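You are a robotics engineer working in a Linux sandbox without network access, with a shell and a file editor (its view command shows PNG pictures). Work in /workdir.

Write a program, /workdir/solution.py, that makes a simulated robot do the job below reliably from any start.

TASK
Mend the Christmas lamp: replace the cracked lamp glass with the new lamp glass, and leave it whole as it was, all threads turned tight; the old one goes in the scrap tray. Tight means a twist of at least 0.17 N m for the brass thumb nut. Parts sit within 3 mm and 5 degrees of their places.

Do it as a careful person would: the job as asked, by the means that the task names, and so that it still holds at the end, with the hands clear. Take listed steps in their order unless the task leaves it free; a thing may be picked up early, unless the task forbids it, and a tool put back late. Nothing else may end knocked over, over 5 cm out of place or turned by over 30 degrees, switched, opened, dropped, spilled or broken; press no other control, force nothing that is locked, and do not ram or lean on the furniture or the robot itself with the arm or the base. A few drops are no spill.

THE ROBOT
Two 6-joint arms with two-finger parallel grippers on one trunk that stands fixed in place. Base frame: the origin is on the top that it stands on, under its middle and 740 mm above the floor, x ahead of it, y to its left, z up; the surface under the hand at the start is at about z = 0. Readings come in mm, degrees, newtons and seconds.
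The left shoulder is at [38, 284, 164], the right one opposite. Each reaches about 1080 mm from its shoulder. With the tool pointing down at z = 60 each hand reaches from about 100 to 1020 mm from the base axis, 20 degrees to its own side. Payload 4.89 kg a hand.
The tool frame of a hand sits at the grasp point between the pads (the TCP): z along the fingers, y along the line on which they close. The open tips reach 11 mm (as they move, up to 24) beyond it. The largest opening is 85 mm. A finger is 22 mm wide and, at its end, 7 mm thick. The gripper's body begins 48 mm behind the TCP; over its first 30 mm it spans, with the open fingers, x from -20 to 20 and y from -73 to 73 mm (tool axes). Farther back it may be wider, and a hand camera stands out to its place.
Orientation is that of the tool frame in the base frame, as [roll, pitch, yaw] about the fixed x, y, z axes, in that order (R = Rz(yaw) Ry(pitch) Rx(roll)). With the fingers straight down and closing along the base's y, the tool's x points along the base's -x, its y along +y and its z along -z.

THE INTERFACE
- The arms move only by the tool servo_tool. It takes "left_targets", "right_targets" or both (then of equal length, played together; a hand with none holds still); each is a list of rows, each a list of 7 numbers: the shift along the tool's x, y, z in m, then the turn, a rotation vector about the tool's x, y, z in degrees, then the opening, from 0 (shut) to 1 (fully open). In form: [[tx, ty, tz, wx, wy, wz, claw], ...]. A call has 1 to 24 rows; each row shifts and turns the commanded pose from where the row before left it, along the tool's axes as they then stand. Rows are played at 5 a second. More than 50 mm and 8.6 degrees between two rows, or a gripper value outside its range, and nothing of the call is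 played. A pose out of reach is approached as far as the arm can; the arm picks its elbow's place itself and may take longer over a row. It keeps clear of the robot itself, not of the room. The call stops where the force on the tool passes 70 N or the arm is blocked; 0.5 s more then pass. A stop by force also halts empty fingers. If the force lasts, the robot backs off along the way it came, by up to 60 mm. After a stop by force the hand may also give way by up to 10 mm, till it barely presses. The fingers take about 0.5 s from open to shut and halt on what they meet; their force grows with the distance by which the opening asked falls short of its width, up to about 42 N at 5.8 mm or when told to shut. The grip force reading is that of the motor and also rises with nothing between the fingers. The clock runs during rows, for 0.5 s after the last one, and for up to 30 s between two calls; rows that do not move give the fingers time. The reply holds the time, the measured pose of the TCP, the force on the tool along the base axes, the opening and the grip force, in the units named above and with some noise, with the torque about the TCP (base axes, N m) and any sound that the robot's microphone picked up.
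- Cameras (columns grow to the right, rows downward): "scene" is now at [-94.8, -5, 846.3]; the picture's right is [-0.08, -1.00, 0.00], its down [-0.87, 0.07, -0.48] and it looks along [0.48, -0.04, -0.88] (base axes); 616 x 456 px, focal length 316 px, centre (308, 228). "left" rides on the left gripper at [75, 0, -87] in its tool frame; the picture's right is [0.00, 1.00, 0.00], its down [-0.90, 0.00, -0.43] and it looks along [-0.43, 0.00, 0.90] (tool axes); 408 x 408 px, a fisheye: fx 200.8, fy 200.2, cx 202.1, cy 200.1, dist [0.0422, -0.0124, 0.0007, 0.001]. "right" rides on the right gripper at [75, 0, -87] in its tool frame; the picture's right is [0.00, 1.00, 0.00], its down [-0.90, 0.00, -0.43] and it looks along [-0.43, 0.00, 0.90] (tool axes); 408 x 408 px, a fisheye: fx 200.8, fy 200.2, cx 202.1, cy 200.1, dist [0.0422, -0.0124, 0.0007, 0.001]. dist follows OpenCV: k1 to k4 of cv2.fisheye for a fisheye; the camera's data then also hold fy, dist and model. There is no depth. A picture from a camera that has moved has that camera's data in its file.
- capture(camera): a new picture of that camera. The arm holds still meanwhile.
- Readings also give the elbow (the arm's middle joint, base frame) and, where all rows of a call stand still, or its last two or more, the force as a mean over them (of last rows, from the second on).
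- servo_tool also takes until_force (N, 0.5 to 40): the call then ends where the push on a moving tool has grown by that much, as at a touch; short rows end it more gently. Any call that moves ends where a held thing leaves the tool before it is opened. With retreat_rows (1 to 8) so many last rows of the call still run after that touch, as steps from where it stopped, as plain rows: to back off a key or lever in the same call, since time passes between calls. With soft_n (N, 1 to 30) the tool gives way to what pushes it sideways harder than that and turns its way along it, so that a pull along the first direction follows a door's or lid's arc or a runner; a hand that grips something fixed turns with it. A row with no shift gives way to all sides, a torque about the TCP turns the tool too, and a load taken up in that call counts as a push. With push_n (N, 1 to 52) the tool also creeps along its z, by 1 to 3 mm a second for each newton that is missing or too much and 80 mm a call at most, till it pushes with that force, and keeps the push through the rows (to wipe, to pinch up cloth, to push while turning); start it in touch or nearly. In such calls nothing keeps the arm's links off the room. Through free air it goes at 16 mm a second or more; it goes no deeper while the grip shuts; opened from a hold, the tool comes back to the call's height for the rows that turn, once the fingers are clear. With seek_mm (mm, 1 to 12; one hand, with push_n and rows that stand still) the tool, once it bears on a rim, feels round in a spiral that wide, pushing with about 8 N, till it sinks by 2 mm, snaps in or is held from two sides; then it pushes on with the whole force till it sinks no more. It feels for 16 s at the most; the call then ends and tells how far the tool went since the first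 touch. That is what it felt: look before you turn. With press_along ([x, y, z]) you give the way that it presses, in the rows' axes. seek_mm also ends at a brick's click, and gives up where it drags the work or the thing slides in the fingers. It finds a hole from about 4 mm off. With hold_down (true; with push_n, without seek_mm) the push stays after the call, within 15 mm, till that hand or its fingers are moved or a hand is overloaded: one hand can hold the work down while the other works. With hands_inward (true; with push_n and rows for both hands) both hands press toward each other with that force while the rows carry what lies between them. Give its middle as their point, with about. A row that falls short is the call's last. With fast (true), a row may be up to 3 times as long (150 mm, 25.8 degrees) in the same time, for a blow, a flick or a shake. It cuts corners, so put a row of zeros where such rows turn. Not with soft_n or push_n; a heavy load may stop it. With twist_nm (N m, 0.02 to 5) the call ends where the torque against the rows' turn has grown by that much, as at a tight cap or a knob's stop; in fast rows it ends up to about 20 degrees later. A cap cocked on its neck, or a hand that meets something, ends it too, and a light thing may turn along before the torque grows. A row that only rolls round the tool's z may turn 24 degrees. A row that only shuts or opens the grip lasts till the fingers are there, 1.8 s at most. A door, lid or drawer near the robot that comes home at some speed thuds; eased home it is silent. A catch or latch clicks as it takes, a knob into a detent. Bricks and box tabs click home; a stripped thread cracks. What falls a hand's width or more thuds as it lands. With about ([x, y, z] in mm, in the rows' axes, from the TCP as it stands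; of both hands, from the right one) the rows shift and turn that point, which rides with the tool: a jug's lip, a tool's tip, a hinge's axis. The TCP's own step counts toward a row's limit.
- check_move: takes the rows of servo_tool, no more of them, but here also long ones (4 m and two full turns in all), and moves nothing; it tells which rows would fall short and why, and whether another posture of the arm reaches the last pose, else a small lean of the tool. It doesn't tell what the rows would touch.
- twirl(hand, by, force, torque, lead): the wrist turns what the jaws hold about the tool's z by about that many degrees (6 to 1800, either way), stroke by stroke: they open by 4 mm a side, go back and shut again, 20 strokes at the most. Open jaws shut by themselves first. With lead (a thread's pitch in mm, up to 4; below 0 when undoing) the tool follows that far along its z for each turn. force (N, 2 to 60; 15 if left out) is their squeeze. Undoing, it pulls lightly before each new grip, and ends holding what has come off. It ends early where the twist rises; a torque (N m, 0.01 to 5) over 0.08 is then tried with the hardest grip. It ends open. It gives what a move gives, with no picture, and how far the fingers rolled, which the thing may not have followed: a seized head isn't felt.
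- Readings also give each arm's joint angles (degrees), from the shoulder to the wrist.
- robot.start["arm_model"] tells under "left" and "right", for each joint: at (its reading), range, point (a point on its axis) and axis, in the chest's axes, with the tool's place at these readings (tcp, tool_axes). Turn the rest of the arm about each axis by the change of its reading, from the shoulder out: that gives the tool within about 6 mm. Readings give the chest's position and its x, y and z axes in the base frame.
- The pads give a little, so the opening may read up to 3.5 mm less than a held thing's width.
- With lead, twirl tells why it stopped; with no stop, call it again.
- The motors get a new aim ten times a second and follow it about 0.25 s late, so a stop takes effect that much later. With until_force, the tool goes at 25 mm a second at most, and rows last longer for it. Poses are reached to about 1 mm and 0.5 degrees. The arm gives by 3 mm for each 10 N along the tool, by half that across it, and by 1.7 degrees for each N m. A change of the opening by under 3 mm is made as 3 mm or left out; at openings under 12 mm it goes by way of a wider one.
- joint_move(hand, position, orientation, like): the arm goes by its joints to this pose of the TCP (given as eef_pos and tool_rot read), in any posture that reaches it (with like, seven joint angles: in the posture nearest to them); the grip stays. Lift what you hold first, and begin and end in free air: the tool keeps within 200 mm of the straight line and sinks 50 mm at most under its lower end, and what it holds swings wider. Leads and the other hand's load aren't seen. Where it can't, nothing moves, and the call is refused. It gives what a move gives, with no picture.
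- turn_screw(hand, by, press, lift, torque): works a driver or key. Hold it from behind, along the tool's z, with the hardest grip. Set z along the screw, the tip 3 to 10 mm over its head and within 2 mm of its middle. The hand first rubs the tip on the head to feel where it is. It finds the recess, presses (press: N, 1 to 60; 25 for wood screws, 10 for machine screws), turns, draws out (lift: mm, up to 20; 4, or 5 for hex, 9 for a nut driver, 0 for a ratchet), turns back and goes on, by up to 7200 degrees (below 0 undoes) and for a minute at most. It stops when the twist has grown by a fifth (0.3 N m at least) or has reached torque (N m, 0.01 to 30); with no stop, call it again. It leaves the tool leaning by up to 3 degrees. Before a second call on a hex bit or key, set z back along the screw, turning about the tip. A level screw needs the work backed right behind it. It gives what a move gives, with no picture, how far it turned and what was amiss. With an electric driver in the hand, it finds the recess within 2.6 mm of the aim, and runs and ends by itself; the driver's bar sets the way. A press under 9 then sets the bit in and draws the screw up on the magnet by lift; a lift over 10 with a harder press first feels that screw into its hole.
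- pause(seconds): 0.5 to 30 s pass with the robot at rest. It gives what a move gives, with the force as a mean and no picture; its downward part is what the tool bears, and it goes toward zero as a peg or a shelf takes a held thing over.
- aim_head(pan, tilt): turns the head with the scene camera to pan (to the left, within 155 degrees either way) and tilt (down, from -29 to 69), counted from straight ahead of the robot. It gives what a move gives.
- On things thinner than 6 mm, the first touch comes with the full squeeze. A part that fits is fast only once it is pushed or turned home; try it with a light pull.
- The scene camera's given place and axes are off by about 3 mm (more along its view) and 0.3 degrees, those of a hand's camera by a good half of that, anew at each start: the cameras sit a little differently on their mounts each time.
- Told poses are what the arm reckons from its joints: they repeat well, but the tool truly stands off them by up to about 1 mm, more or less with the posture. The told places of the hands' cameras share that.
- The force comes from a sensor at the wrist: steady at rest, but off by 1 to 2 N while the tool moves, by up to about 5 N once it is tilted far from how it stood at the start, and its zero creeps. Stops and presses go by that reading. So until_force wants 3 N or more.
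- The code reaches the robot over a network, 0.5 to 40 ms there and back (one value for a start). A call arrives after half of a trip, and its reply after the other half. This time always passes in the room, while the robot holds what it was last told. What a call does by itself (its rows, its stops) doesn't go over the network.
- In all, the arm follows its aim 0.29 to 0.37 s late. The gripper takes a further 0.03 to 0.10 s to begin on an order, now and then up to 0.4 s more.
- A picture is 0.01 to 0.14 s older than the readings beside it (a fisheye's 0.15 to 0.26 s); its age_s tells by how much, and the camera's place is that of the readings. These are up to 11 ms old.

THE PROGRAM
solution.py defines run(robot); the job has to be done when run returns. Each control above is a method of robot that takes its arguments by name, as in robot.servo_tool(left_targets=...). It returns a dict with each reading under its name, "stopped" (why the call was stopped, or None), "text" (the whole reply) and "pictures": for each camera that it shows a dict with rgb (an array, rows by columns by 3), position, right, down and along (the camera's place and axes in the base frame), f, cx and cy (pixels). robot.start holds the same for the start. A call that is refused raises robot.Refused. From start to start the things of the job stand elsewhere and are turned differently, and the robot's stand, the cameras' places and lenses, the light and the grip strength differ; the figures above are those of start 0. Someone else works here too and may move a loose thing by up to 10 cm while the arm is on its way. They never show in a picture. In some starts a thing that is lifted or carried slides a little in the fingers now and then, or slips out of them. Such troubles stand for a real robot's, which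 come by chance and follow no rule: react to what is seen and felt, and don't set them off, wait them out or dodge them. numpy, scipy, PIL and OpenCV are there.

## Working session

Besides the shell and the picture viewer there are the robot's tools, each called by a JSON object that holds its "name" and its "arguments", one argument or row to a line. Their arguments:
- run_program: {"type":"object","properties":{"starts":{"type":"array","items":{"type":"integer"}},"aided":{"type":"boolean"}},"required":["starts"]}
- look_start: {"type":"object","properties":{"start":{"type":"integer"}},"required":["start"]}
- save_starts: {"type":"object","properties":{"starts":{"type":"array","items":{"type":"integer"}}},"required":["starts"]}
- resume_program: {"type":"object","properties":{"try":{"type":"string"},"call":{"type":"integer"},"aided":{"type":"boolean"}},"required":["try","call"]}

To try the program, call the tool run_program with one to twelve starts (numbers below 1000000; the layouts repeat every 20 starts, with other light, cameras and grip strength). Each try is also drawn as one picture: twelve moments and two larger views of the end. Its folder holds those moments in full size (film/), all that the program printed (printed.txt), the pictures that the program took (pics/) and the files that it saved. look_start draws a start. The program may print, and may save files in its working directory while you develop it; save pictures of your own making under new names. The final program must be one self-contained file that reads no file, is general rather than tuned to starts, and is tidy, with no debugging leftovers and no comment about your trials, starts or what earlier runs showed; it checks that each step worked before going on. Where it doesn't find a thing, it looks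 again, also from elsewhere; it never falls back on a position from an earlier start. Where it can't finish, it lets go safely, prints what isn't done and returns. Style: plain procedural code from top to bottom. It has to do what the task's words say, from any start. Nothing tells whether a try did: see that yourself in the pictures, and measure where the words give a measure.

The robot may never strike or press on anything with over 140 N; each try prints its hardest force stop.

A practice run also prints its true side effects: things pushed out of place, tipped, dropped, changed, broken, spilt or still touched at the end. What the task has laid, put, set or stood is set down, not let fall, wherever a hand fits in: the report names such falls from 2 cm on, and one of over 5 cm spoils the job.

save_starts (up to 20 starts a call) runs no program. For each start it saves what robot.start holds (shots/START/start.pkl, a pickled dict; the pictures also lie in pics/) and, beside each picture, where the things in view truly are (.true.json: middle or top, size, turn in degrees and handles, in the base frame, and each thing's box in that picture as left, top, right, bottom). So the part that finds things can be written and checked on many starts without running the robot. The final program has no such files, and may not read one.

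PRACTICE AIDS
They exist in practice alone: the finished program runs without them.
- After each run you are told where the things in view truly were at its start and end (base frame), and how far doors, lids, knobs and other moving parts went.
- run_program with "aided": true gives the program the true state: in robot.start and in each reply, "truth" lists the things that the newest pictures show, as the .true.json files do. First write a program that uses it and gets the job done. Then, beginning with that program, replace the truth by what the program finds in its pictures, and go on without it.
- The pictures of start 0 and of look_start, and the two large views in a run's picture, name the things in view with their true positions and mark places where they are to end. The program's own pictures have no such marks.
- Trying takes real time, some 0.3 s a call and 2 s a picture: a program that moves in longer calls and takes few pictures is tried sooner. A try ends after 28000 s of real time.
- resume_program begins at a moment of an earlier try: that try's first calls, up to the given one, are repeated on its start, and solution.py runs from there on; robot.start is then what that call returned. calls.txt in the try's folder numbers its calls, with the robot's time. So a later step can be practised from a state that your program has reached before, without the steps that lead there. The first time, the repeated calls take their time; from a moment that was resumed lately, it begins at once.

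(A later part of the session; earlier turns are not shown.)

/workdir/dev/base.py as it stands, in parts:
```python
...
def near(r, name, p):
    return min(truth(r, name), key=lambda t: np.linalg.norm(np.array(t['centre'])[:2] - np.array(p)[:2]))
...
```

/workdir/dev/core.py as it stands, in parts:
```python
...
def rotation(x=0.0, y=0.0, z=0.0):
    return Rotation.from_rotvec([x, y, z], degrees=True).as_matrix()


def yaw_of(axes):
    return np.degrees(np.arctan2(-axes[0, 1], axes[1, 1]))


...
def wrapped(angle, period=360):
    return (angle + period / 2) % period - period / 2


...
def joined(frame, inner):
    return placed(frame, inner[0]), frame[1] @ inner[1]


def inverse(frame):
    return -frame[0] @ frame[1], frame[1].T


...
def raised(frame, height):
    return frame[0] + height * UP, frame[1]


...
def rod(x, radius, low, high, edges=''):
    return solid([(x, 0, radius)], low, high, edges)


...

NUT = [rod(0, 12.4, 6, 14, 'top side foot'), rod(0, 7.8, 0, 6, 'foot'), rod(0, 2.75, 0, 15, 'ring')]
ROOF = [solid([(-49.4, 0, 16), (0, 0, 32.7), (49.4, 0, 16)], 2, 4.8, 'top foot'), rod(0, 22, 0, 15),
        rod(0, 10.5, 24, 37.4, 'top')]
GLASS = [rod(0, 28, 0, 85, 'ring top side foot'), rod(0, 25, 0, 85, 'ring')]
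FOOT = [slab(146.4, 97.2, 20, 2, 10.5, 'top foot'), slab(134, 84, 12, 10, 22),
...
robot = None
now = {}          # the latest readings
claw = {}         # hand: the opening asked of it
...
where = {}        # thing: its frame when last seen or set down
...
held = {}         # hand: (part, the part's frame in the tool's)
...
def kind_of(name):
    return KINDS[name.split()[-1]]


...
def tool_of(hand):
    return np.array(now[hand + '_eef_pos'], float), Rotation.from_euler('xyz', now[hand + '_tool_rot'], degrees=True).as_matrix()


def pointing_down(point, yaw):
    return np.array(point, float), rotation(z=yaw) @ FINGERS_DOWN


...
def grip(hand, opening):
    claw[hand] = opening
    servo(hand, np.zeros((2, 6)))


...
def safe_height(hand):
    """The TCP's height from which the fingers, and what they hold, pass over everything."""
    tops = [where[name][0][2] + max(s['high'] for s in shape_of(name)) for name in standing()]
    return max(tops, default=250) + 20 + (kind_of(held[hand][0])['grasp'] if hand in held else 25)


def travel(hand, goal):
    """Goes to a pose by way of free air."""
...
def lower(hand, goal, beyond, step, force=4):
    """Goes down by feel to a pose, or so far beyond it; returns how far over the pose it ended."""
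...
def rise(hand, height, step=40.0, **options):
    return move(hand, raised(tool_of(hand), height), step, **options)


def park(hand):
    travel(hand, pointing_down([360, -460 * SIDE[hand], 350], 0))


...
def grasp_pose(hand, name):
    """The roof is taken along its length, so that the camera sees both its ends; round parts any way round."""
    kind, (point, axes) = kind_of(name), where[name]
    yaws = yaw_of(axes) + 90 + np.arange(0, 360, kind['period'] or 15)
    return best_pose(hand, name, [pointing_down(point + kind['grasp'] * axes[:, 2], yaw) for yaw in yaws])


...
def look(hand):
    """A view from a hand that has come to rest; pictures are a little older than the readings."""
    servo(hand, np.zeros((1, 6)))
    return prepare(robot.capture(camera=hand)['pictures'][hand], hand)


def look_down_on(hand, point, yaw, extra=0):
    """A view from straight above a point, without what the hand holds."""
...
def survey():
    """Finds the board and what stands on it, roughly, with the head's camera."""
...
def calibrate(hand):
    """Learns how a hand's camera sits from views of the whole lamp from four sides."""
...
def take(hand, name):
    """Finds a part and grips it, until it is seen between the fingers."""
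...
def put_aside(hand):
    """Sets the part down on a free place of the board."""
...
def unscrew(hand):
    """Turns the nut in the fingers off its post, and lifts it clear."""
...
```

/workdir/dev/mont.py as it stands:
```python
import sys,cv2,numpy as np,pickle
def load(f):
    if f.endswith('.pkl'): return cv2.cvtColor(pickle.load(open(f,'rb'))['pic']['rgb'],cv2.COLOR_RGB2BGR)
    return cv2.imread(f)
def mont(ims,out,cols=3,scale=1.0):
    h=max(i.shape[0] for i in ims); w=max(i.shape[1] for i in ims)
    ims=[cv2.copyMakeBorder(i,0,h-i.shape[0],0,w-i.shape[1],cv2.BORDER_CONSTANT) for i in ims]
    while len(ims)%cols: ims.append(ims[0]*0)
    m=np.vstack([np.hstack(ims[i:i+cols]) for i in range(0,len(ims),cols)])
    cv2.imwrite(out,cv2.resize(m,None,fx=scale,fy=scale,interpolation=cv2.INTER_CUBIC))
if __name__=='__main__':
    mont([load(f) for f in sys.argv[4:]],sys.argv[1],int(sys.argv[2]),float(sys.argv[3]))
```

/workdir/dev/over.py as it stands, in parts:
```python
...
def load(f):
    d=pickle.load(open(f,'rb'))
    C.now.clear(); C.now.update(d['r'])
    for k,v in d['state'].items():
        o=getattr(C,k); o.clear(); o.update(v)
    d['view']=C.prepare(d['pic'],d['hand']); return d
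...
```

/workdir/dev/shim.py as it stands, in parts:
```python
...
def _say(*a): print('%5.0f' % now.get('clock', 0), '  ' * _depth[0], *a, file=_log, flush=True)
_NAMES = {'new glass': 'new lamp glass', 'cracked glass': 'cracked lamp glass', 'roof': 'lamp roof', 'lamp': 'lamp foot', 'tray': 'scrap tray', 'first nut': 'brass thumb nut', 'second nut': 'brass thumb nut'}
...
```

```bash
cd /workdir && cat dev/shim.py dev/build.sh dev/over.py; ls dev runs
```

```text
# ================= development logging =================
import pickle as _pk, sys as _sys, time as _time
_log = open('log.txt', 'w'); _n = [0]; _depth = [0]; _truth = [[]]
np.set_printoptions(precision=1, suppress=True, linewidth=200)
def _say(*a): print('%5.0f' % now.get('clock', 0), '  ' * _depth[0], *a, file=_log, flush=True)
_NAMES = {'new glass': 'new lamp glass', 'cracked glass': 'cracked lamp glass', 'roof': 'lamp roof', 'lamp': 'lamp foot', 'tray': 'scrap tray', 'first nut': 'brass thumb nut', 'second nut': 'brass thumb nut'}
def _err(name, frame):
    ts = [t for t in _truth[0] if t['name'] == _NAMES.get(name) and 'centre' in t]
    if not ts: return ''
    t = min(ts, key=lambda t: np.linalg.norm(np.array(t['centre'][:2]) - frame[0][:2]))
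    h = t['size'][2] / 2; c = frame[0] + h * frame[1][:, 2]
    return 'err %s yaw %.1f ttilt %s' % (c - t['centre'], wrapped(yaw_of(frame[1]) - t['yaw'], kind_of(name)['period']) if kind_of(name)['period'] else 0, t['tilt'])
class _Spy:
    def __init__(s, r): s.r = r; s.start = r.start; s.Refused = r.Refused
    def __getattr__(s, k):
        f = getattr(s.r, k)
        def g(**kw):
            r = f(**kw)
            if k == 'capture':
                h = kw['camera']; _truth[0] = r.get('truth') or []
                fr = _sys._getframe(1); st = []
                while fr and len(st) < 12:
                    if fr.f_code.co_name not in ('g', 'w', 'look', 'look_down_on'): st.append(fr.f_code.co_name)
                    fr = fr.f_back
                _pk.dump({'pic': dict(r['pictures'][h]), 'truth': _truth[0], 'hand': h, 'r': {a: b for a, b in now.items() if a not in ('pictures', 'truth', 'arm_model')},
                          'state': dict(mount=mount, where=where, fitted=fitted, held=held, claw=claw)}, open('%03d_%s_%s.pkl' % (_n[0], st[1], st[0]), 'wb'))
                _say('pic %03d' % _n[0], h); _n[0] += 1
            else:
                x = [l for l in r['text'].split('\n') if l and not l.startswith(('left', 'right', 'chest', 'head', 'clock', 'truth')) and 'as much as was asked' not in l and 'torque grew' not in l]
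                if x: _say('TEXT', x, r['left_eef_pos'], r['right_eef_pos'])
            return r
        return g
def _wrap(fn, show=None, enter=False):
    f = globals()[fn]
    def w(*a, **k):
        if enter: _say('>', fn, *[x for x in a if isinstance(x, str)]); _depth[0] += 1
        try: r = f(*a, **k)
        except Exception as e:
            if enter: _say('!', fn, repr(e))
            raise
        finally:
            if enter: _depth[0] -= 1
        if show:
            s = show(r, *a, **k)
            if s: _say(fn, s)
        return r
    globals()[fn] = w
_q = []
_wrap('fit', lambda r, *a, **k: _q.append(round(float(r[1]), 2)))
def _qs():
    s = list(_q); _q.clear(); return s
_wrap('spot', lambda r, view, name, *a, **k: '%s %s %s yaw %.1f tilt %.1f q%s %s' % (name, r, where[name][0], yaw_of(where[name][1]), tilt_of(where[name][1]), _qs(), _err(name, where[name])))
_wrap('locate', lambda r, views, name, frame: '%s %s moved %s yaw %.1f tilt %.1f q%s %s' % (name, r[0][0], r[0][0] - frame[0], wrapped(yaw_of(r[0][1]) - yaw_of(frame[1])), tilt_of(r[0][1]), _qs(), _err(name, r[0])) if _sys._getframe(2).f_code.co_name not in ('spot', 'see_hold') else None)
_wrap('see_hold', lambda r, hand: '%.2f hold %s tilt %.1f q%s %s' % (r, held[hand][1][0], tilt_of(held[hand][1][1]), _qs(), _err(held[hand][0], joined(tool_of(hand), held[hand][1]))))
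_wrap('lower', lambda r, hand, goal, *a, **k: 'over %.1f off %s at %s F %s T %s' % (r, (tool_of(hand)[0] - goal[0])[:2], tool_of(hand)[0], now[hand + '_force'], now[hand + '_wrist_torque']))
_wrap('calibrate', lambda r, hand: 'mount %s lamp %s q%s %s' % (mount[hand][0], where['lamp'][0], _qs(), _err('lamp', where['lamp'])), True)
_wrap('twist_of', lambda r, hand: '%.2f' % r)
_wrap('wind_back', lambda r, hand, *a: '%s F %s' % (tool_of(hand)[0], now[hand + '_force']))
for _f in ('take', 'put_aside', 'put_in_tray', 'put_on_lamp', 'unscrew', 'screw_tight', 'transfer', 'survey'): _wrap(_f, None, True)
_run = run
def run(r):
    _run(_Spy(r)); _say('END cpu %.0f' % _time.process_time())
cd /workdir; cat dev/core.py dev/shim.py $1 > solution.py; python3 -c "import runpy; runpy.run_path('solution.py')"; rm -f log.txt
"""overlay helper: loads core with the state saved in a pkl"""
import sys,glob,pickle,cv2,numpy as np
sys.path.insert(0,'dev')
from mont import mont
import importlib.util
spec=importlib.util.spec_from_file_location('core','dev/core.py'); C=importlib.util.module_from_spec(spec); spec.loader.exec_module(C)
np.set_printoptions(precision=2,suppress=True,linewidth=200)
def load(f):
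    d=pickle.load(open(f,'rb'))
    C.now.clear(); C.now.update(d['r'])
    for k,v in d['state'].items():
        o=getattr(C,k); o.clear(); o.update(v)
    d['view']=C.prepare(d['pic'],d['hand']); return d
def crop(d,centre,half,scale,shapes=(),label=''):
    v=d['view']; c=C.project(v,np.array(centre,float)); x0,y0=np.clip((c-half).astype(int),0,408-2*half)
    im=cv2.cvtColor(d['pic']['rgb'],cv2.COLOR_RGB2BGR)[y0:y0+2*half,x0:x0+2*half]
    im=cv2.resize(im,None,fx=scale,fy=scale,interpolation=cv2.INTER_CUBIC)
    for shape,frame,col in shapes:
        pts,_=C.contour(shape,C.placed(C.inverse(frame),v['frame'][0]))
        px=C.project(v,C.placed(frame,pts)); ok=C.sample(v['clear'],px)>0.9
        for p in px[ok]: cv2.circle(im,tuple(((p-[x0,y0]+0.5)*scale-0.5).round().astype(int).tolist()),1,col,-1)
    cv2.putText(im,label,(3,14),0,.5,(255,0,255),1)
    return im
def tag(f): return f.split('start')[-1][:-4]
dev:
base.py
build.sh
collect.py
core.py
core_v1.py
core_v2.py
geo.py
lab.py
mont.py
mounts.pkl
over.py
shim.py
show.py
slides.py
t1.py
t2.py
t3.py
t4.py
t5.py
t6.py
t7.py
t8.py
takes.pkl
vis.py

runs:
002_start0
003_start0
004_start0
005_start0
005_start1
006_start0
007_start0
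008_start0
009_start0
010_start0
011_start0
011_start1
011_start10
011_start11
011_start2
011_start3
011_start4
011_start5
011_start6
011_start7
011_start8
011_start9
012_start2
012_start9
013_start11
013_start2
013_start4
013_start9
014_start12
014_start13
014_start14
014_start15
014_start16
014_start17
014_start18
014_start19
```

```bash
cd /workdir && grep -n -B6 -A8 "left the tool" runs/014_start1[345]/log.txt | cut -c1-260 | head -90; python3 - <<'E'
import pickle,glob
for f in sorted(glob.glob('runs/014_start15/01[2-4]*.pkl')):
    d=pickle.load(open(f,'rb'))
    for t in d['truth']:
        if 'nut' in t['name']: print(f[-28:],t)
E
```

```text
runs/014_start13/log.txt-144-  353      pic 036 right
runs/014_start13/log.txt-145-  353      locate roof [442.3 -58.7   9. ] moved [0.1 0.3 0. ] yaw -0.0 tilt 0.0 q[0.98, 0.98] err [-0.7 -0.7 -0.5] yaw -0.1 ttilt 0
runs/014_start13/log.txt-146-  357      lower over 0.7 off [0.2 0. ] at [442.5 -58.7  55.7] F [0.1, -1.3, 0.7] T [0.18, 0.01, 0.0]
runs/014_start13/log.txt-147-  360      pic 037 right
runs/014_start13/log.txt-148-  360      see_hold 0.18 hold [ 0.1  0.3 46.7] tilt 0.2 q[0.91, 0.97] err [ 0.5 -0.9 -0.5] yaw -0.1 ttilt 0
runs/014_start13/log.txt-149-  360    > put_on_lamp right
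runs/014_start13/log.txt:150:  360      TEXT ['stopped in row 4 (right hand): the held thing left the tool; the commanded pose is now the measured one'] [362.8, 458.8, 351.5] [442.3, -58.4, 168.0]
runs/014_start13/log.txt-151-  363      ! put_on_lamp Dropped('roof')
runs/014_start13/log.txt-152-  363    > take right roof
runs/014_start13/log.txt-153-  366      pic 038 right
runs/014_start13/log.txt-154-  366      spot roof True [442.6 -58.5   9. ] yaw 92.1 tilt 0.0 q[1.0, 1.0] err [-0.4 -1.5 -0.5] yaw 0.1 ttilt 0
runs/014_start13/log.txt-155-  366      spot tray True [ 374.4 -241.2    9. ] yaw 0.2 tilt 0.0 q[0.73] err [-0.6 -1.2  0. ] yaw 0.2 ttilt 0
runs/014_start13/log.txt-156-  366      spot first nut True [443.1  61.2   9. ] yaw -165.2 tilt 0.0 q[1.0, 1.0] err [ 0.1 -0.8 -0.5] yaw 0.0 ttilt 0
runs/014_start13/log.txt-157-  366      spot second nut False [474.6 122.1   9. ] yaw -165.4 tilt 0.0 q[0.92, 0.92, 1.0, 1.0] err [ 0.6  0.1 -0.5] yaw 0.0 ttilt 0
runs/014_start13/log.txt-158-  366      spot cracked glass True [ 371.5 -243.6   13. ] yaw 89.3 tilt 0.0 q[0.74, 0.64] err [-1.5 -2.6 -0.5] yaw 0.0 ttilt 0
runs/014_start13/log.txt-159-  370      pic 039 right
runs/014_start13/log.txt-160-  370      locate roof [442.5 -58.2   9. ] moved [-0.1  0.3  0. ] yaw -0.0 tilt 0.0 q[0.98, 0.96] err [-0.5 -1.2 -0.5] yaw 0.1 ttilt 0
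runs/014_start13/log.txt-161-  374      lower over 0.3 off [-0.4  0.5] at [442.1 -57.7  55.3] F [-0.8, -0.9, 1.0] T [0.11, -0.11, 0.0]
runs/014_start13/log.txt-162-  377      pic 040 right
runs/014_start13/log.txt-163-  377      see_hold 0.45 hold [ 0.5  0.2 46.2] tilt 0.3 q[0.91, 0.97] err [-0.4 -0.7 -0.5] yaw -0.0 ttilt 0
runs/014_start13/log.txt-164-  377    > put_on_lamp right
runs/014_start13/log.txt:165:  377      TEXT ['stopped in row 4 (right hand): the held thing left the tool; the commanded pose is now the measured one'] [362.8, 458.8, 351.5] [442.5, -57.8, 176.5]
runs/014_start13/log.txt-166-  380      ! put_on_lamp Dropped('roof')
runs/014_start13/log.txt-167-  380    > take right roof
runs/014_start13/log.txt-168-  382      pic 041 right
runs/014_start13/log.txt-169-  382      spot roof True [443.3 -57.3   9. ] yaw 92.3 tilt 0.0 q[1.0, 1.0] err [ 0.3 -1.3 -0.5] yaw 0.3 ttilt 0
runs/014_start13/log.txt-170-  382      spot tray True [ 374.4 -241.2    9. ] yaw 0.4 tilt 0.0 q[0.67] err [-0.6 -1.2  0. ] yaw 0.4 ttilt 0
runs/014_start13/log.txt-171-  382      spot first nut True [443.2  61.    9. ] yaw -165.2 tilt 0.0 q[1.0, 1.0] err [ 0.2 -1.  -0.5] yaw 0.0 ttilt 0
runs/014_start13/log.txt-172-  382      spot second nut False [474.6 122.1   9. ] yaw -165.4 tilt 0.0 q[0.94, 0.95, 0.97, 0.97] err [ 0.6  0.1 -0.5] yaw 0.0 ttilt 0
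runs/014_start13/log.txt-173-  382      spot cracked glass True [ 371.5 -243.8   13. ] yaw 89.3 tilt 0.0 q[0.77, 0.7] err [-1.5 -2.8 -0.5] yaw 0.0 ttilt 0
--
runs/014_start14/log.txt-144-  348      pic 036 right
runs/014_start14/log.txt-145-  348      locate roof [394.6 -15.6   9. ] moved [-0.   0.1  0. ] yaw -0.1 tilt 0.0 q[0.99, 0.99] err [ 0.6  0.4 -0.5] yaw 0.1 ttilt 0
runs/014_start14/log.txt-146-  356      lower over 0.7 off [ 0.4 -0.3] at [395.  -15.9  55.7] F [0.3, 0.4, 0.5] T [-0.06, 0.06, 0.0]
runs/014_start14/log.txt-147-  359      pic 037 right
runs/014_start14/log.txt-148-  359      see_hold 0.39 hold [-0.1 -0.2 46.6] tilt 0.1 q[0.97, 0.97] err [ 0.9  0.1 -0.5] yaw 0.3 ttilt 0
runs/014_start14/log.txt-149-  359    > put_on_lamp right
runs/014_start14/log.txt:150:  359      TEXT ['heard: thud', 'stopped in row 4 (right hand): the held thing left the tool; the commanded pose is now the measured one'] [362.0, 459.5, 349.2] [394.7, -16.3, 197.3]
runs/014_start14/log.txt-151-  363      ! put_on_lamp Dropped('roof')
runs/014_start14/log.txt-152-  363    > take right roof
runs/014_start14/log.txt-153-  365      pic 038 right
runs/014_start14/log.txt-154-  365      spot roof True [394.4 -15.9   9. ] yaw 90.2 tilt 0.0 q[0.99, 1.0] err [ 0.4  0.1 -0.5] yaw 0.2 ttilt 0
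runs/014_start14/log.txt-155-  365      spot tray True [ 325.5 -190.7    9. ] yaw 0.2 tilt 0.0 q[0.7] err [ 0.5 -0.7 -0. ] yaw 0.2 ttilt 0
runs/014_start14/log.txt-156-  365      spot first nut True [394.3 124.4   9. ] yaw -165.4 tilt 0.0 q[0.95, 0.95] err [ 0.3  0.4 -0.5] yaw 0.0 ttilt 0
runs/014_start14/log.txt-157-  365      spot second nut False [414.2 184.7   9. ] yaw -165.5 tilt 0.0 q[0.94, 0.94, 0.94, 0.94] err [-0.8  0.7 -0.5] yaw 0.0 ttilt 0
runs/014_start14/log.txt-158-  365      spot cracked glass True [ 323.9 -191.6   13. ] yaw 90.1 tilt 0.0 q[0.75, 0.75] err [-0.1 -1.6 -0.5] yaw 0.0 ttilt 0
--
runs/014_start15/log.txt-30-   82      wind_back [315.4 -70.4 152.1] F [0.2, 0.5, -0.8]
runs/014_start15/log.txt-31-   90      wind_back [315.4 -70.3 151.5] F [0.1, 0.2, 0.0]
runs/014_start15/log.txt-32-   98      wind_back [315.2 -70.3 152. ] F [0.0, 0.2, -0.5]
runs/014_start15/log.txt-33-  106      wind_back [315.2 -70.4 153.8] F [-0.4, 0.6, 0.0]
runs/014_start15/log.txt-34-  113      wind_back [315.3 -70.2 155. ] F [0.6, -0.1, -0.5]
runs/014_start15/log.txt-35-  120    > put_aside right
runs/014_start15/log.txt:36:  121      TEXT ['heard: thud', 'stopped in row 4 (right hand): the held thing left the tool; the commanded pose is now the measured one'] [359.1, 459.7, 350.9] [375.8, 41.6, 202.6]
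runs/014_start15/log.txt-37-  124      ! put_aside Dropped('first nut')
runs/014_start15/log.txt-38-  124    > take right first nut
runs/014_start15/log.txt-39-  126      pic 011 right
runs/014_start15/log.txt-40-  126      spot first nut True [429.9   7.1   9. ] yaw -165.1 tilt 0.0 q[0.09, 0.09, 1.0, 1.0] err [-0.1  0.1 -0.5] yaw 0.0 ttilt 180
runs/014_start15/log.txt-41-  128      pic 012 right
runs/014_start15/log.txt-42-  128      spot first nut True [430.7   7.3   9. ] yaw -165.1 tilt 0.0 q[1.0, 1.0] err [ 0.7  0.3 -0.5] yaw 0.0 ttilt 180
runs/014_start15/log.txt-43-  128      spot tray True [ 376.4 -239.6    9. ] yaw 0.5 tilt 0.0 q[0.71] err [ 1.4  0.4 -0. ] yaw 0.5 ttilt 0
runs/014_start15/log.txt-44-  128      spot new glass True [360.  245.9   9. ] yaw -6.0 tilt 0.0 q[0.7, 0.73] err [-0.   0.9 -0.5] yaw 0.0 ttilt 0
14_start15/012_take_find.pkl {'name': 'brass thumb nut', 'centre': [315.0, 30.0, 128.0], 'size': [25.0, 25.0, 15.0], 'yaw': -90.0, 'tilt': 0, 'foot_top_z': [121.0, 136.0]}
14_start15/012_take_find.pkl {'name': 'brass thumb nut', 'centre': [430.0, 7.0, 17.0], 'size': [25.0, 25.0, 15.0], 'yaw': 88.0, 'tilt': 180, 'foot_top_z': [9.0, 24.0]}
tart15/013_transfer_take.pkl {'name': 'brass thumb nut', 'centre': [315.0, 30.0, 128.0], 'size': [25.0, 25.0, 15.0], 'yaw': -90.0, 'tilt': 0, 'foot_top_z': [121.0, 136.0]}
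tart15/013_transfer_take.pkl {'name': 'brass thumb nut', 'centre': [430.0, 7.0, 17.0], 'size': [25.0, 25.0, 15.0], 'yaw': 88.0, 'tilt': 180, 'foot_top_z': [9.0, 24.0]}
tart15/014_take_see_hold.pkl {'name': 'brass thumb nut', 'centre': [315.0, 30.0, 128.0], 'size': [25.0, 25.0, 15.0], 'yaw': -90.0, 'tilt': 0, 'foot_top_z': [121.0, 136.0]}
tart15/014_take_see_hold.pkl {'name': 'brass thumb nut', 'centre': [430.0, 7.0, 17.0], 'size': [25.0, 25.0, 15.0], 'yaw': 89.0, 'tilt': 180, 'foot_top_z': [9.0, 24.0]}
```

```bash
cd /workdir && python3 - <<'E'
import re
s=open('dev/core.py').read()
s=s.replace("rod(0, 25, 0, 85, 'ring')]","rod(0, 24.5, 0, 85, 'ring')]")
s=s.replace("NUT = [rod(0, 12.4, 6, 14, 'top side foot'), rod(0, 7.8, 0, 6, 'foot'), rod(0, 2.75, 0, 15, 'ring')]","NUT = [rod(0, 12.4, 5.8, 14.3, 'top side foot'), rod(0, 8.7, 0, 5.8, 'foot'), rod(0, 2.75, 0, 15, 'ring')]")
open('dev/core.py','w').write(s)
E
cat > dev/x_drop.py <<'E'

import random as _rnd
def _true(name, near):
    ts = [t for t in _truth[0] if t['name'] == _NAMES[name] and 'centre' in t and t['centre'][2] < 110]
    return min(ts, key=lambda t: np.linalg.norm(np.array(t['centre'][:2]) - near[:2])) if ts else None
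def drops(hand, name, count, goal, others=()):
    kind = kind_of(name)
    for n in range(count):
        if hand not in held: return
        lamp = where['lamp'][0]
        h = safe_height(hand)
        a = lamp + [0, _rnd.choice([-50, 0, 50]) if 'nut' in name else 0, 0]; b = lamp + [*goal, 0]
        if n % 2: a, b = b, a
        yaw = yaw_of(tool_of(hand)[1])
        del held[hand]
        travel(hand, pointing_down([*a[:2], h], yaw))
        way = (b - a) @ tool_of(hand)[1]; cnt = int(np.linalg.norm(way) / 40) + 1
        k = _rnd.randrange(1, cnt + 1) if not n % 2 else _rnd.randrange(0, cnt - 1)
        rows = [[*(way / cnt / 1000), 0, 0, 0, (claw[hand] if i < k else kind['wide']) / 85] for i in range(cnt + 1)]
        rows[-1][:3] = 0, 0, 0
        now.update(robot.servo_tool(**{hand + '_targets': [[float(v) for v in r] for r in rows]})); claw[hand] = kind['wide']
        now.update(robot.pause(seconds=2))
        p = a + (b - a) * k / cnt
        look_down_on(hand, p, 0); t = _true(name, p)
        if t is None:
            look_down_on(hand, p, 90, 100); t = _true(name, p)
        _say('DROP', name, 'at', p - lamp, 'lands', t and (np.array(t['centre']) - lamp, t['tilt'], t['yaw'], t.get('foot_top_z')))
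        if t is None: return
        c = np.array(t['centre'], float)
        look_down_on(hand, c, 0); t = _true(name, c); c = np.array(t['centre'], float)
        where[name] = np.array([*c[:2], 9.0]), rotation(z=t['yaw'])
        lo, hi = t['foot_top_z']
        tip = np.interp(kind['wide'], [0, 40, 60, 85], [25, 23, 20, 12])
        z = lo + (kind['grasp'] if t['tilt'] < 5 else 27)
        tool = grasp_pose(hand, name); tool = np.array([*c[:2], z]), tool[1]
        travel(hand, raised(tool, 60)); look(hand)
        travel(hand, raised(tool, 35)); look(hand)
        if 5 < t['tilt'] < 175:
            for yaw in (0, 60, -60):
                travel(hand, pointing_down([*c[:2], z + 50], yaw)); look(hand)
            if 'nut' not in name: return
            tool = pointing_down([*c[:2], z], wrapped(t['yaw'], 180)); travel(hand, raised(tool, 35))
        if lower(hand, tool, 0, 4, 6) > 3: return
        grip(hand, kind['tight'] if t['tilt'] < 5 else 0)
        _say('opening', now[hand + '_opening'])
        if now[hand + '_opening'] < 8: grip(hand, kind['wide']); return
        held[hand] = name, joined(inverse(tool_of(hand)), where[name]); 
        global holds
        holds = lambda hand, name: now[hand + '_opening'] > 8
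        look(hand); rise(hand, 30)
def mend():
    global holds
    keep = holds
    survey(); park('left'); calibrate('right')
    for name, count, goal in (('first nut', 10, (130, 90)), ('second nut', 10, (130, 90)), ('roof', 6, (130, -45)), ('cracked glass', 6, (100, -110))):
        holds = keep
        take('right', name)
        if 'nut' in name: unscrew('right')
        try: drops('right', name, count, goal)
        except (Dropped, Unfinished) as e: _say('EXC', repr(e))
        if 'right' in held:
            try:
                put_aside('right')
            except Dropped: pass
        held.clear(); grip('right', 85); rise('right', 30)
E
sh dev/build.sh dev/x_drop.py
```

```text
(no output)
```

{"name": "run_program", "arguments": {
  "starts": [0,1,2,3,4,5],
  "aided": true
}}

```text
start 0: the program ran to its end; ended at 690 s after 529 calls; force stops 0; side effects: xl cracked was dropped, not set down; picture: runs/015_start0/film.png
truly, at the start (base frame, mm): new lamp glass middle [347.0, 238.0, 52.0], turned -175.0 degrees; lamp roof middle [315.0, -20.0, 135.0], turned -90.0 degrees; brass thumb nut middle [315.0, 30.0, 128.0], turned -90.0 degrees; brass thumb nut middle [315.0, -70.0, 128.0], turned -90.0 degrees; cracked lamp glass middle [315.0, -20.0, 74.0], turned -90.0 degrees; scrap tray top [375.0, -240.0, 13.0], turned -90.0 degrees; scrap tray middle [375.0, -240.0, 19.0], turned -90.0 degrees; lamp leaflet middle [610.0, -20.0, 133.0], turned -90.0 degrees; lamp foot middle [315.0, -20.0, 70.0], turned -90.0 degrees; grey project board middle [345.0, -20.0, 5.0], turned -90.0 degrees
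truly, at the end (base frame, mm): new lamp glass middle [347.0, 238.0, 52.0], turned -175.0 degrees; lamp roof middle [409.0, -46.0, 37.0], turned -109.0 degrees; brass thumb nut middle [442.0, 52.0, 17.0], turned 44.0 degrees; brass thumb nut middle [392.0, -18.0, 17.0], turned 103.0 degrees; cracked lamp glass middle [406.0, -154.0, 50.0], turned -125.0 degrees; scrap tray top [375.0, -241.0, 13.0], turned -90.0 degrees; scrap tray middle [375.0, -241.0, 19.0], turned -90.0 degrees; grey project board middle [345.0, -20.0, 5.0], turned -90.0 degrees; lamp foot middle [315.0, -20.0, 70.0], turned -90.0 degrees; lamp leaflet middle [610.0, -20.0, 133.0], turned -90.0 degrees

start 1: the program ran to its end; ended at 729 s after 553 calls; force stops 0; side effects: xl roof was dropped, not set down; picture: runs/015_start1/film.png
truly, at the start (base frame, mm): new lamp glass middle [261.0, 211.0, 52.0], turned -145.0 degrees; lamp roof middle [265.0, 30.0, 135.0], turned -90.0 degrees; brass thumb nut middle [265.0, 80.0, 128.0], turned -90.0 degrees; brass thumb nut middle [265.0, -20.0, 128.0], turned -90.0 degrees; cracked lamp glass middle [265.0, 30.0, 74.0], turned -90.0 degrees; scrap tray top [325.0, -190.0, 13.0], turned -90.0 degrees; lamp leaflet middle [560.0, 30.0, 133.0], turned -90.0 degrees; scrap tray middle [325.0, -190.0, 19.0], turned -90.0 degrees; lamp foot middle [265.0, 30.0, 70.0], turned -90.0 degrees; grey project board middle [295.0, 30.0, 5.0], turned -90.0 degrees
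truly, at the end (base frame, mm): new lamp glass middle [261.0, 211.0, 52.0], turned -145.0 degrees; lamp roof middle [362.0, -35.0, 35.0], turned -46.0 degrees; brass thumb nut middle [71.0, -330.0, 12.0], turned 117.0 degrees; brass thumb nut middle [417.0, -43.0, 17.0], turned -177.0 degrees; cracked lamp glass middle [98.0, -49.0, 27.0], turned -22.0 degrees; scrap tray top [325.0, -191.0, 13.0], turned -90.0 degrees; lamp foot middle [265.0, 29.0, 70.0], turned -90.0 degrees; grey project board middle [295.0, 30.0, 5.0], turned -90.0 degrees; scrap tray middle [325.0, -191.0, 19.0], turned -90.0 degrees

start 2: the program crashed; ended at 351 s after 272 calls; force stops 0; side effects: xl nut1 on the floor; picture: runs/015_start2/film.png
truly, at the start (base frame, mm): new lamp glass middle [280.0, 180.0, 52.0], turned 112.0 degrees; lamp roof middle [265.0, 30.0, 135.0], turned -90.0 degrees; brass thumb nut middle [265.0, 80.0, 128.0], turned -90.0 degrees; brass thumb nut middle [265.0, -20.0, 128.0], turned -90.0 degrees; cracked lamp glass middle [265.0, 30.0, 74.0], turned -90.0 degrees; scrap tray top [325.0, -190.0, 13.0], turned -90.0 degrees; lamp leaflet middle [560.0, 30.0, 133.0], turned -90.0 degrees; scrap tray middle [325.0, -190.0, 19.0], turned -90.0 degrees
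truly, at the end (base frame, mm): new lamp glass middle [280.0, 180.0, 52.0], turned 112.0 degrees; lamp roof middle [265.0, 30.0, 136.0], turned -90.0 degrees; brass thumb nut middle [265.0, 80.0, 128.0], turned -90.0 degrees; brass thumb nut middle [1184.0, 1595.0, -727.0], turned -121.0 degrees; cracked lamp glass middle [265.0, 30.0, 74.0], turned -90.0 degrees; scrap tray top [325.0, -190.0, 13.0], turned -90.0 degrees; lamp foot middle [265.0, 30.0, 70.0], turned -90.0 degrees; grey project board middle [295.0, 30.0, 5.0], turned -90.0 degrees; lamp leaflet middle [577.0, 38.0, 133.0], turned -96.0 degrees; scrap tray middle [325.0, -190.0, 19.0], turned -90.0 degrees
Traceback (most recent call last):
  File "solution.py", line 964, in run
    _run(_Spy(r)); _say('END cpu %.0f' % _time.process_time())
    ~~~~^^^^^^^^^
  File "solution.py", line 898, in run
    mend()
    ~~~~^^
  File "solution.py", line 1021, in mend
    take('right', name)
    ~~~~^^^^^^^^^^^^^^^
  File "solution.py", line 939, in w
    try: r = f(*a, **k)
             ~^^^^^^^^^
  File "solution.py", line 662, in take
    spot(above, other, 110)
    ~~~~^^^^^^^^^^^^^^^^^^^
  File "solution.py", line 939, in w
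    try: r = f(*a, **k)
             ~^^^^^^^^^
  File "solution.py", line 566, in spot
    guesses = scan(view, kind, ground_near(last[0], reach, kind['step']))
  File "solution.py", line 273, in scan
    while len(found) < 5 and best.max() > 0.35:
                             ~~~~~~~~^^
ValueError: zero-size array to reduction operation maximum which has no identity

start 3: the program ran to its end; ended at 548 s after 402 calls; force stops 1, the hardest at 98 N; side effects: none; picture: runs/015_start3/film.png
truly, at the start (base frame, mm): new lamp glass middle [382.0, 254.0, 52.0], turned -34.0 degrees; lamp roof middle [315.0, -20.0, 135.0], turned -90.0 degrees; brass thumb nut middle [315.0, 30.0, 128.0], turned -90.0 degrees; brass thumb nut middle [315.0, -70.0, 128.0], turned -90.0 degrees; cracked lamp glass middle [315.0, -20.0, 74.0], turned -90.0 degrees; scrap tray top [375.0, -240.0, 13.0], turned -90.0 degrees; lamp leaflet middle [610.0, -20.0, 133.0], turned -90.0 degrees; scrap tray middle [375.0, -240.0, 19.0], turned -90.0 degrees; lamp foot middle [315.0, -20.0, 70.0], turned -90.0 degrees; grey project board middle [345.0, -20.0, 5.0], turned -90.0 degrees
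truly, at the end (base frame, mm): new lamp glass middle [382.0, 254.0, 52.0], turned -34.0 degrees; lamp roof middle [321.0, -23.0, 136.0], turned -75.0 degrees; brass thumb nut middle [374.0, 4.0, 22.0], turned 96.0 degrees; brass thumb nut middle [379.0, -26.0, 17.0], turned 57.0 degrees; cracked lamp glass middle [307.0, -25.0, 74.0], turned -91.0 degrees; scrap tray top [375.0, -240.0, 13.0], turned -90.0 degrees; lamp foot middle [308.0, -25.0, 70.0], turned -91.0 degrees; grey project board middle [345.0, -20.0, 5.0], turned -90.0 degrees; scrap tray middle [375.0, -240.0, 19.0], turned -90.0 degrees; lamp leaflet middle [610.0, -20.0, 133.0], turned -90.0 degrees
Not done: the roof cannot be gripped

start 4: the program ran to its end; ended at 815 s after 658 calls; force stops 1, the hardest at 70 N; side effects: xl cracked was dropped, not set down; xl roof was dropped, not set down; picture: runs/015_start4/film.png
truly, at the start (base frame, mm): new lamp glass middle [344.0, 248.0, 52.0], turned 140.0 degrees; lamp roof middle [265.0, -70.0, 135.0], turned -90.0 degrees; brass thumb nut middle [265.0, -20.0, 128.0], turned -90.0 degrees; brass thumb nut middle [265.0, -120.0, 128.0], turned -90.0 degrees; cracked lamp glass middle [265.0, -70.0, 74.0], turned -90.0 degrees; scrap tray top [325.0, -290.0, 13.0], turned -90.0 degrees; lamp leaflet middle [560.0, -70.0, 133.0], turned -90.0 degrees; scrap tray middle [325.0, -290.0, 19.0], turned -90.0 degrees
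truly, at the end (base frame, mm): new lamp glass middle [344.0, 248.0, 52.0], turned 140.0 degrees; lamp roof middle [401.0, -55.0, 28.0], turned -30.0 degrees; brass thumb nut middle [428.0, 47.0, 17.0], turned -160.0 degrees; brass thumb nut middle [369.0, 10.0, 17.0], turned 76.0 degrees; cracked lamp glass middle [361.0, -190.0, 36.0], turned 74.0 degrees; scrap tray top [325.0, -290.0, 13.0], turned -90.0 degrees; scrap tray middle [325.0, -290.0, 19.0], turned -90.0 degrees; grey project board middle [295.0, -70.0, 5.0], turned -90.0 degrees; lamp foot middle [265.0, -70.0, 70.0], turned -90.0 degrees; lamp leaflet middle [560.0, -70.0, 133.0], turned -90.0 degrees

start 5: the program ran to its end; ended at 506 s after 384 calls; force stops 2, the hardest at 70 N; side effects: xl cracked was dropped, not set down; picture: runs/015_start5/film.png
truly, at the start (base frame, mm): new lamp glass middle [413.0, 248.0, 52.0], turned -107.0 degrees; lamp roof middle [315.0, -20.0, 135.0], turned -90.0 degrees; brass thumb nut middle [315.0, 30.0, 128.0], turned -90.0 degrees; brass thumb nut middle [315.0, -70.0, 128.0], turned -90.0 degrees; cracked lamp glass middle [315.0, -20.0, 74.0], turned -90.0 degrees; scrap tray top [375.0, -240.0, 13.0], turned -90.0 degrees; lamp leaflet middle [616.0, -23.0, 133.0], turned -90.0 degrees; scrap tray middle [375.0, -240.0, 19.0], turned -90.0 degrees; grey project board middle [345.0, -20.0, 5.0], turned -90.0 degrees; lamp foot middle [315.0, -20.0, 70.0], turned -90.0 degrees
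truly, at the end (base frame, mm): new lamp glass middle [413.0, 248.0, 52.0], turned -107.0 degrees; lamp roof middle [422.0, -14.0, 28.0], turned -30.0 degrees; brass thumb nut middle [426.0, -87.0, 17.0], turned 57.0 degrees; brass thumb nut middle [377.0, -3.0, 17.0], turned -54.0 degrees; cracked lamp glass middle [452.0, -59.0, 39.0], turned -91.0 degrees; scrap tray top [375.0, -240.0, 13.0], turned -90.0 degrees; grey project board middle [345.0, -20.0, 5.0], turned -90.0 degrees; lamp leaflet middle [616.0, -23.0, 133.0], turned -90.0 degrees; lamp foot middle [315.0, -20.0, 70.0], turned -90.0 degrees; scrap tray middle [375.0, -240.0, 19.0], turned -90.0 degrees
```

```bash
cd /workdir && for s in 0 1 2 3 4 5; do echo "== $s"; grep -E "DROP|EXC|left the|force|opening" runs/015_start$s/log.txt | grep -v "opening 2[345]" | cut -c1-200; done
```

```text
== 0
  116  DROP first nut at [78. 34.  0.] lands (array([76.9, 31.6,  8. ]), 0, 79.0, [9.0, 24.0])
  150  DROP first nut at [97.5 80.   0. ] lands (array([90.9, 78.6,  8. ]), 0, 79.0, [9.0, 24.0])
  176  DROP first nut at [97.5 80.   0. ] lands (array([106.9,  88.6,   8. ]), 0, 77.0, [9.0, 24.0])
  202  DROP first nut at [52.  6.  0.] lands (array([77.9,  1.6,  8. ]), 180, 103.0, [9.0, 24.0])
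  313  DROP second nut at [130.  90.   0.] lands (array([133.4,  91.5,   8. ]), 0, 47.0, [9.0, 24.0])
  338  DROP second nut at [97.5 67.5  0. ] lands (array([89.4, 62.5,  8. ]), 0, 48.0, [9.0, 24.0])
  372  DROP second nut at [130.  90.   0.] lands (array([138.4,  93.5,   8. ]), 0, 47.0, [9.0, 24.0])
  398  DROP second nut at [130.  90.   0.] lands (array([127.4,  89.5,   8. ]), 0, 48.0, [9.0, 24.0])
  424  DROP second nut at [65. 45.  0.] lands (array([70.4, 47.5,  8. ]), 0, 48.0, [9.0, 24.0])
  456  DROP second nut at [130.  90.   0.] lands (array([125.4,  84.5,   8. ]), 0, 48.0, [9.0, 24.0])
  482  DROP second nut at [97.5 80.   0. ] lands (array([104.4,  83.5,   8. ]), 0, 48.0, [9.0, 24.0])
  508  DROP second nut at [104.  62.   0.] lands (array([105.4,  62.5,   8. ]), 0, 47.0, [9.0, 24.0])
  525  TEXT ['heard: thud', 'stopped in row 4 (right hand): the held thing left the tool; the commanded pose is now the measured one'] [359.5, 459.5, 350.2] [418.5, 42.3, 198.8]
  526  EXC Unfinished('the right arm was stopped on its way: stopped in row 4 (right hand): the held thing left the tool; the commanded pose is now the measured one')
  553  DROP roof at [130. -45.   0.] lands (array([133.6, -46.7,  20. ]), 0, -90.0, [9.0, 48.0])
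  567  opening 22.0
  578  DROP roof at [ 65.  -22.5   0. ] lands (array([ 83.6, -31.7,  30. ]), 13, -104.0, [5.0, 73.0])
  636  DROP cracked glass at [ 100. -110.    0.] lands (array([ 110.5, -107.4,   43. ]), 0, -89.0, [9.0, 94.0])
  649  opening 56.2
  660  DROP cracked glass at [ 75.  -82.5   0. ] lands (array([  89.5, -132.4,   40. ]), 70, -125.0, [1.0, 97.0])
== 1
  114  DROP first nut at [130.  90.   0.] lands (array([131.8,  90.2,   8. ]), 0, 52.0, [9.0, 24.0])
  140  DROP first nut at [130.  90.   0.] lands (array([126.8,  84.2,   8. ]), 0, 50.0, [9.0, 24.0])
  165  DROP first nut at [32.5 22.5  0. ] lands (array([127.8,  62.2,   8. ]), 180, 175.0, [9.0, 24.0])
  191  DROP first nut at [78. 34.  0.] lands (array([74.8, 32.2,  8. ]), 180, 175.0, [9.0, 24.0])
  224  DROP first nut at [52.  6.  0.] lands (array([138.8,  20.2,   8. ]), 180, 178.0, [9.0, 24.0])
  250  DROP first nut at [104.  62.   0.] lands (array([106.8,  62.2,   8. ]), 180, 180.0, [9.0, 24.0])
  275  DROP first nut at [130.  90.   0.] lands (array([136.8, 102.2,   8. ]), 180, 176.0, [9.0, 24.0])
  300  DROP first nut at [78. 34.  0.] lands (array([81.8, 39.2,  8. ]), 180, 175.0, [9.0, 24.0])
  337  DROP first nut at [ 26. -22.   0.] lands None
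  432  DROP second nut at [78. 34.  0.] lands (array([80.6, 36. ,  8. ]), 0, 52.0, [9.0, 24.0])
  464  DROP second nut at [97.5 80.   0. ] lands (array([104.6,  82. ,   8. ]), 0, 56.0, [9.0, 24.0])
  493  DROP second nut at [ 26. -22.   0.] lands (array([-194.4, -360. ,    3. ]), 90, 117.0, [-3.0, 27.0])
  538  DROP roof at [130. -45.   0.] lands (array([128.6, -41.2,  20. ]), 0, -91.0, [9.0, 48.0])
  555  opening 22.0
  570  DROP roof at [ 97.5 -33.8   0. ] lands (array([ 91.6, -29.2,  20. ]), 0, -90.0, [9.0, 48.0])
  587  opening 22.0
  602  DROP roof at [ 97.5 -33.8   0. ] lands (array([ 99.6, -30.2,  20. ]), 0, -91.0, [9.0, 48.0])
  619  opening 22.0
  633  DROP roof at [130. -45.   0.] lands (array([119.6, -42.2,  27. ]), 14, -90.0, [4.0, 68.0])
  698  DROP cracked glass at [ 100. -110.    0.] lands (array([-192.5,  -67.4,   19. ]), 90, -22.0, [-7.0, 64.0])
== 2
  110  DROP first nut at [130.  90.   0.] lands (array([139.5,  98.6,   8. ]), 0, 53.0, [9.0, 24.0])
  134  DROP first nut at [78. 34.  0.] lands (array([71.5, 25.6,  8. ]), 0, 52.0, [9.0, 24.0])
  166  DROP first nut at [ 26. -22.   0.] lands (array([ 80.5, -37.4,   8. ]), 0, 53.0, [9.0, 24.0])
  199  DROP first nut at [130.  90.   0.] lands (array([130.5,  88.6,   8. ]), 0, 53.0, [9.0, 24.0])
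  223  DROP first nut at [32.5 22.5  0. ] lands (array([187.5, 115.6,   8. ]), 180, 148.0, [9.0, 24.0])
  247  DROP first nut at [78. 34.  0.] lands (array([99.5, 19.6,  8. ]), 0, 69.0, [9.0, 24.0])
  273  DROP first nut at [97.5 67.5  0. ] lands (array([112.5,  76.6,   8. ]), 0, 68.0, [9.0, 24.0])
  299  DROP first nut at [65. 70.  0.] lands (array([ 918.5, 1563.6, -736. ]), 90, -121.0, [-741.0, -714.0])
== 3
  118  DROP first nut at [97.5 80.   0. ] lands (array([99. , 80.7,  8. ]), 0, 82.0, [9.0, 24.0])
  143  DROP first nut at [97.5 80.   0. ] lands (array([104. ,  82.7,   8. ]), 0, 80.0, [9.0, 24.0])
  173  DROP first nut at [ 26. -22.   0.] lands None
  271  DROP second nut at [52.  6.  0.] lands (array([104. ,  16.4,   8. ]), 180, 126.0, [9.0, 24.0])
  297  DROP second nut at [104.  62.   0.] lands (array([103. ,  58.4,   8. ]), 180, 124.0, [9.0, 24.0])
  326  DROP second nut at [52.  6.  0.] lands (array([105. ,   8.4,   8. ]), 0, 72.0, [9.0, 24.0])
  352  DROP second nut at [65. 45.  0.] lands (array([149. ,  44.4,  13. ]), 90, 94.0, [5.0, 38.0])
  388  opening 14.7
  401  DROP second nut at [130.  90.   0.] lands (array([130. , 121.4,  13. ]), 90, -86.0, [6.0, 37.0])
  437  opening 14.7
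  449  DROP second nut at [65. 45.  0.] lands (array([60. , 23.4, 13. ]), 90, 96.0, [7.0, 36.0])
  482  TEXT ['stops so far: 1, the hardest at 98 N', 'stopped in row 3 (right hand): the force on the tool passed its limit at 98 N (the readings are from after the stop); the commanded pose is now th
  483  EXC Unfinished('the right arm was stopped on its way: stopped in row 3 (right hand): the force on the tool passed its limit at 98 N (the readings are from after the stop); the commanded pose is
== 4
  111  DROP first nut at [65. 70.  0.] lands (array([86. , 76.7,  8. ]), 0, 76.0, [9.0, 24.0])
  140  DROP first nut at [104.  62.   0.] lands (array([100. ,  57.7,   8. ]), 0, 78.0, [9.0, 24.0])
  164  DROP first nut at [32.5 60.   0. ] lands (array([189. , 152.7,   8. ]), 0, 94.0, [9.0, 24.0])
  189  DROP first nut at [97.5 80.   0. ] lands (array([99. , 82.7,  8. ]), 0, 95.0, [9.0, 24.0])
  202  opening 16.7
  212  DROP first nut at [97.5 80.   0. ] lands (array([131. , 177.7,   8. ]), 0, 102.0, [9.0, 24.0])
  237  DROP first nut at [78. 34.  0.] lands (array([70. , 26.7,  8. ]), 0, 100.0, [9.0, 24.0])
  348  DROP second nut at [104.  62.   0.] lands (array([122.1,  82.8,   8. ]), 0, 53.0, [9.0, 24.0])
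  371  DROP second nut at [97.5 80.   0. ] lands (array([88.1, 81.8,  8. ]), 0, 51.0, [9.0, 24.0])
  399  DROP second nut at [65. 70.  0.] lands (array([80.1, 72.8,  8. ]), 0, 50.0, [9.0, 24.0])
  427  DROP second nut at [130.  90.   0.] lands (array([126.1,  86.8,   8. ]), 0, 53.0, [9.0, 24.0])
  451  DROP second nut at [78. 34.  0.] lands (array([70.1, 26.8,  8. ]), 0, 100.0, [9.0, 24.0])
  482  DROP second nut at [97.5 80.   0. ] lands (array([77.1, 74.8,  8. ]), 0, 92.0, [9.0, 24.0])
  510  DROP second nut at [97.5 80.   0. ] lands (array([109.1,  83.8,   8. ]), 0, 94.0, [9.0, 24.0])
  534  DROP second nut at [130.  90.   0.] lands (array([130.1,  88.8,   8. ]), 0, 98.0, [9.0, 24.0])
  558  DROP second nut at [52.  6.  0.] lands (array([112.1,  67.8,   8. ]), 0, 99.0, [9.0, 24.0])
  584  DROP second nut at [130.  90.   0.] lands (array([128.1,  86.8,   8. ]), 0, 98.0, [9.0, 24.0])
  636  DROP roof at [ 97.5 -33.8   0. ] lands (array([ 99.9, -34.3,  20. ]), 0, -90.0, [9.0, 48.0])
  652  opening 22.1
  666  DROP roof at [ 97.5 -33.8   0. ] lands (array([ 85.9, -28.3,  20. ]), 0, -90.0, [9.0, 48.0])
  682  opening 22.1
  696  DROP roof at [ 97.5 -33.8   0. ] lands (array([100.9, -33.3,  20. ]), 0, -90.0, [9.0, 48.0])
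  713  opening 22.1
  726  DROP roof at [130. -45.   0.] lands (array([122.9, -41.3,  20. ]), 0, -91.0, [9.0, 48.0])
  743  opening 22.1
  757  DROP roof at [ 65.  -22.5   0. ] lands (array([114.9,  -3.3,  19. ]), 125, -47.0, [-27.0, 82.0])
  761  TEXT ['stops so far: 1, the hardest at 70 N', 'stopped in row 3 (right hand): the force on the tool passed its limit at 70 N (the readings are from after the stop); the commanded pose is now th
  762  EXC Unfinished('the right arm was stopped on its way: stopped in row 3 (right hand): the force on the tool passed its limit at 70 N (the readings are from after the stop); the commanded pose is
  787  DROP cracked glass at [ 25.  -27.5   0. ] lands (array([  96.1, -120. ,   27. ]), 90, 74.0, [1.0, 72.0])
== 5
  112  DROP first nut at [97.5 67.5  0. ] lands (array([97.5, 67.5,  8. ]), 0, 82.0, [9.0, 24.0])
  124  opening 17.7
  135  DROP first nut at [78. 34.  0.] lands (array([81.5, -7.5,  8. ]), 0, 78.0, [9.0, 24.0])
  167  DROP first nut at [130.  90.   0.] lands (array([132.5,  96.5,   8. ]), 0, 75.0, [9.0, 24.0])
  190  DROP first nut at [97.5 80.   0. ] lands (array([92.5, 79.5,  8. ]), 0, 78.0, [9.0, 24.0])
  215  DROP first nut at [130.  90.   0.] lands (array([134.5,  91.5,   8. ]), 0, 75.0, [9.0, 24.0])
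  238  DROP first nut at [130.  90.   0.] lands (array([129.5,  90.5,   8. ]), 0, 75.0, [9.0, 24.0])
  261  DROP first nut at [65. 45.  0.] lands (array([67.5, 98.5,  8. ]), 180, -54.0, [9.0, 24.0])
  289  DROP first nut at [78. 34.  0.] lands (array([61.5, 16.5,  8. ]), 180, -54.0, [9.0, 24.0])
  399  DROP second nut at [ 26. -22.   0.] lands (array([61.5, 16.8,  8. ]), 180, -54.0, [9.0, 24.0])
  441  DROP roof at [ 32.5 -11.2   0. ] lands (array([106.7,  -9.4,  19. ]), 125, -63.0, [-27.0, 82.0])
  446  TEXT ['stops so far: 1, the hardest at 70 N', 'stopped in row 1 (right hand): the force on the tool passed its limit at 70 N (the readings are from after the stop); the commanded pose is now th
  450  TEXT ['stops so far: 2, the hardest at 70 N', 'stopped in row 4 (right hand): the force on the tool passed its limit at 70 N (the readings are from after the stop); the commanded pose is now th
  451  EXC Unfinished('the right arm was stopped on its way: stopped in row 4 (right hand): the force on the tool passed its limit at 70 N (the readings are from after the stop); the commanded pose is
  478  DROP cracked glass at [ 25.  -27.5   0. ] lands (array([136.6, -39. ,  31. ]), 95, -94.0, [-2.0, 83.0])
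```

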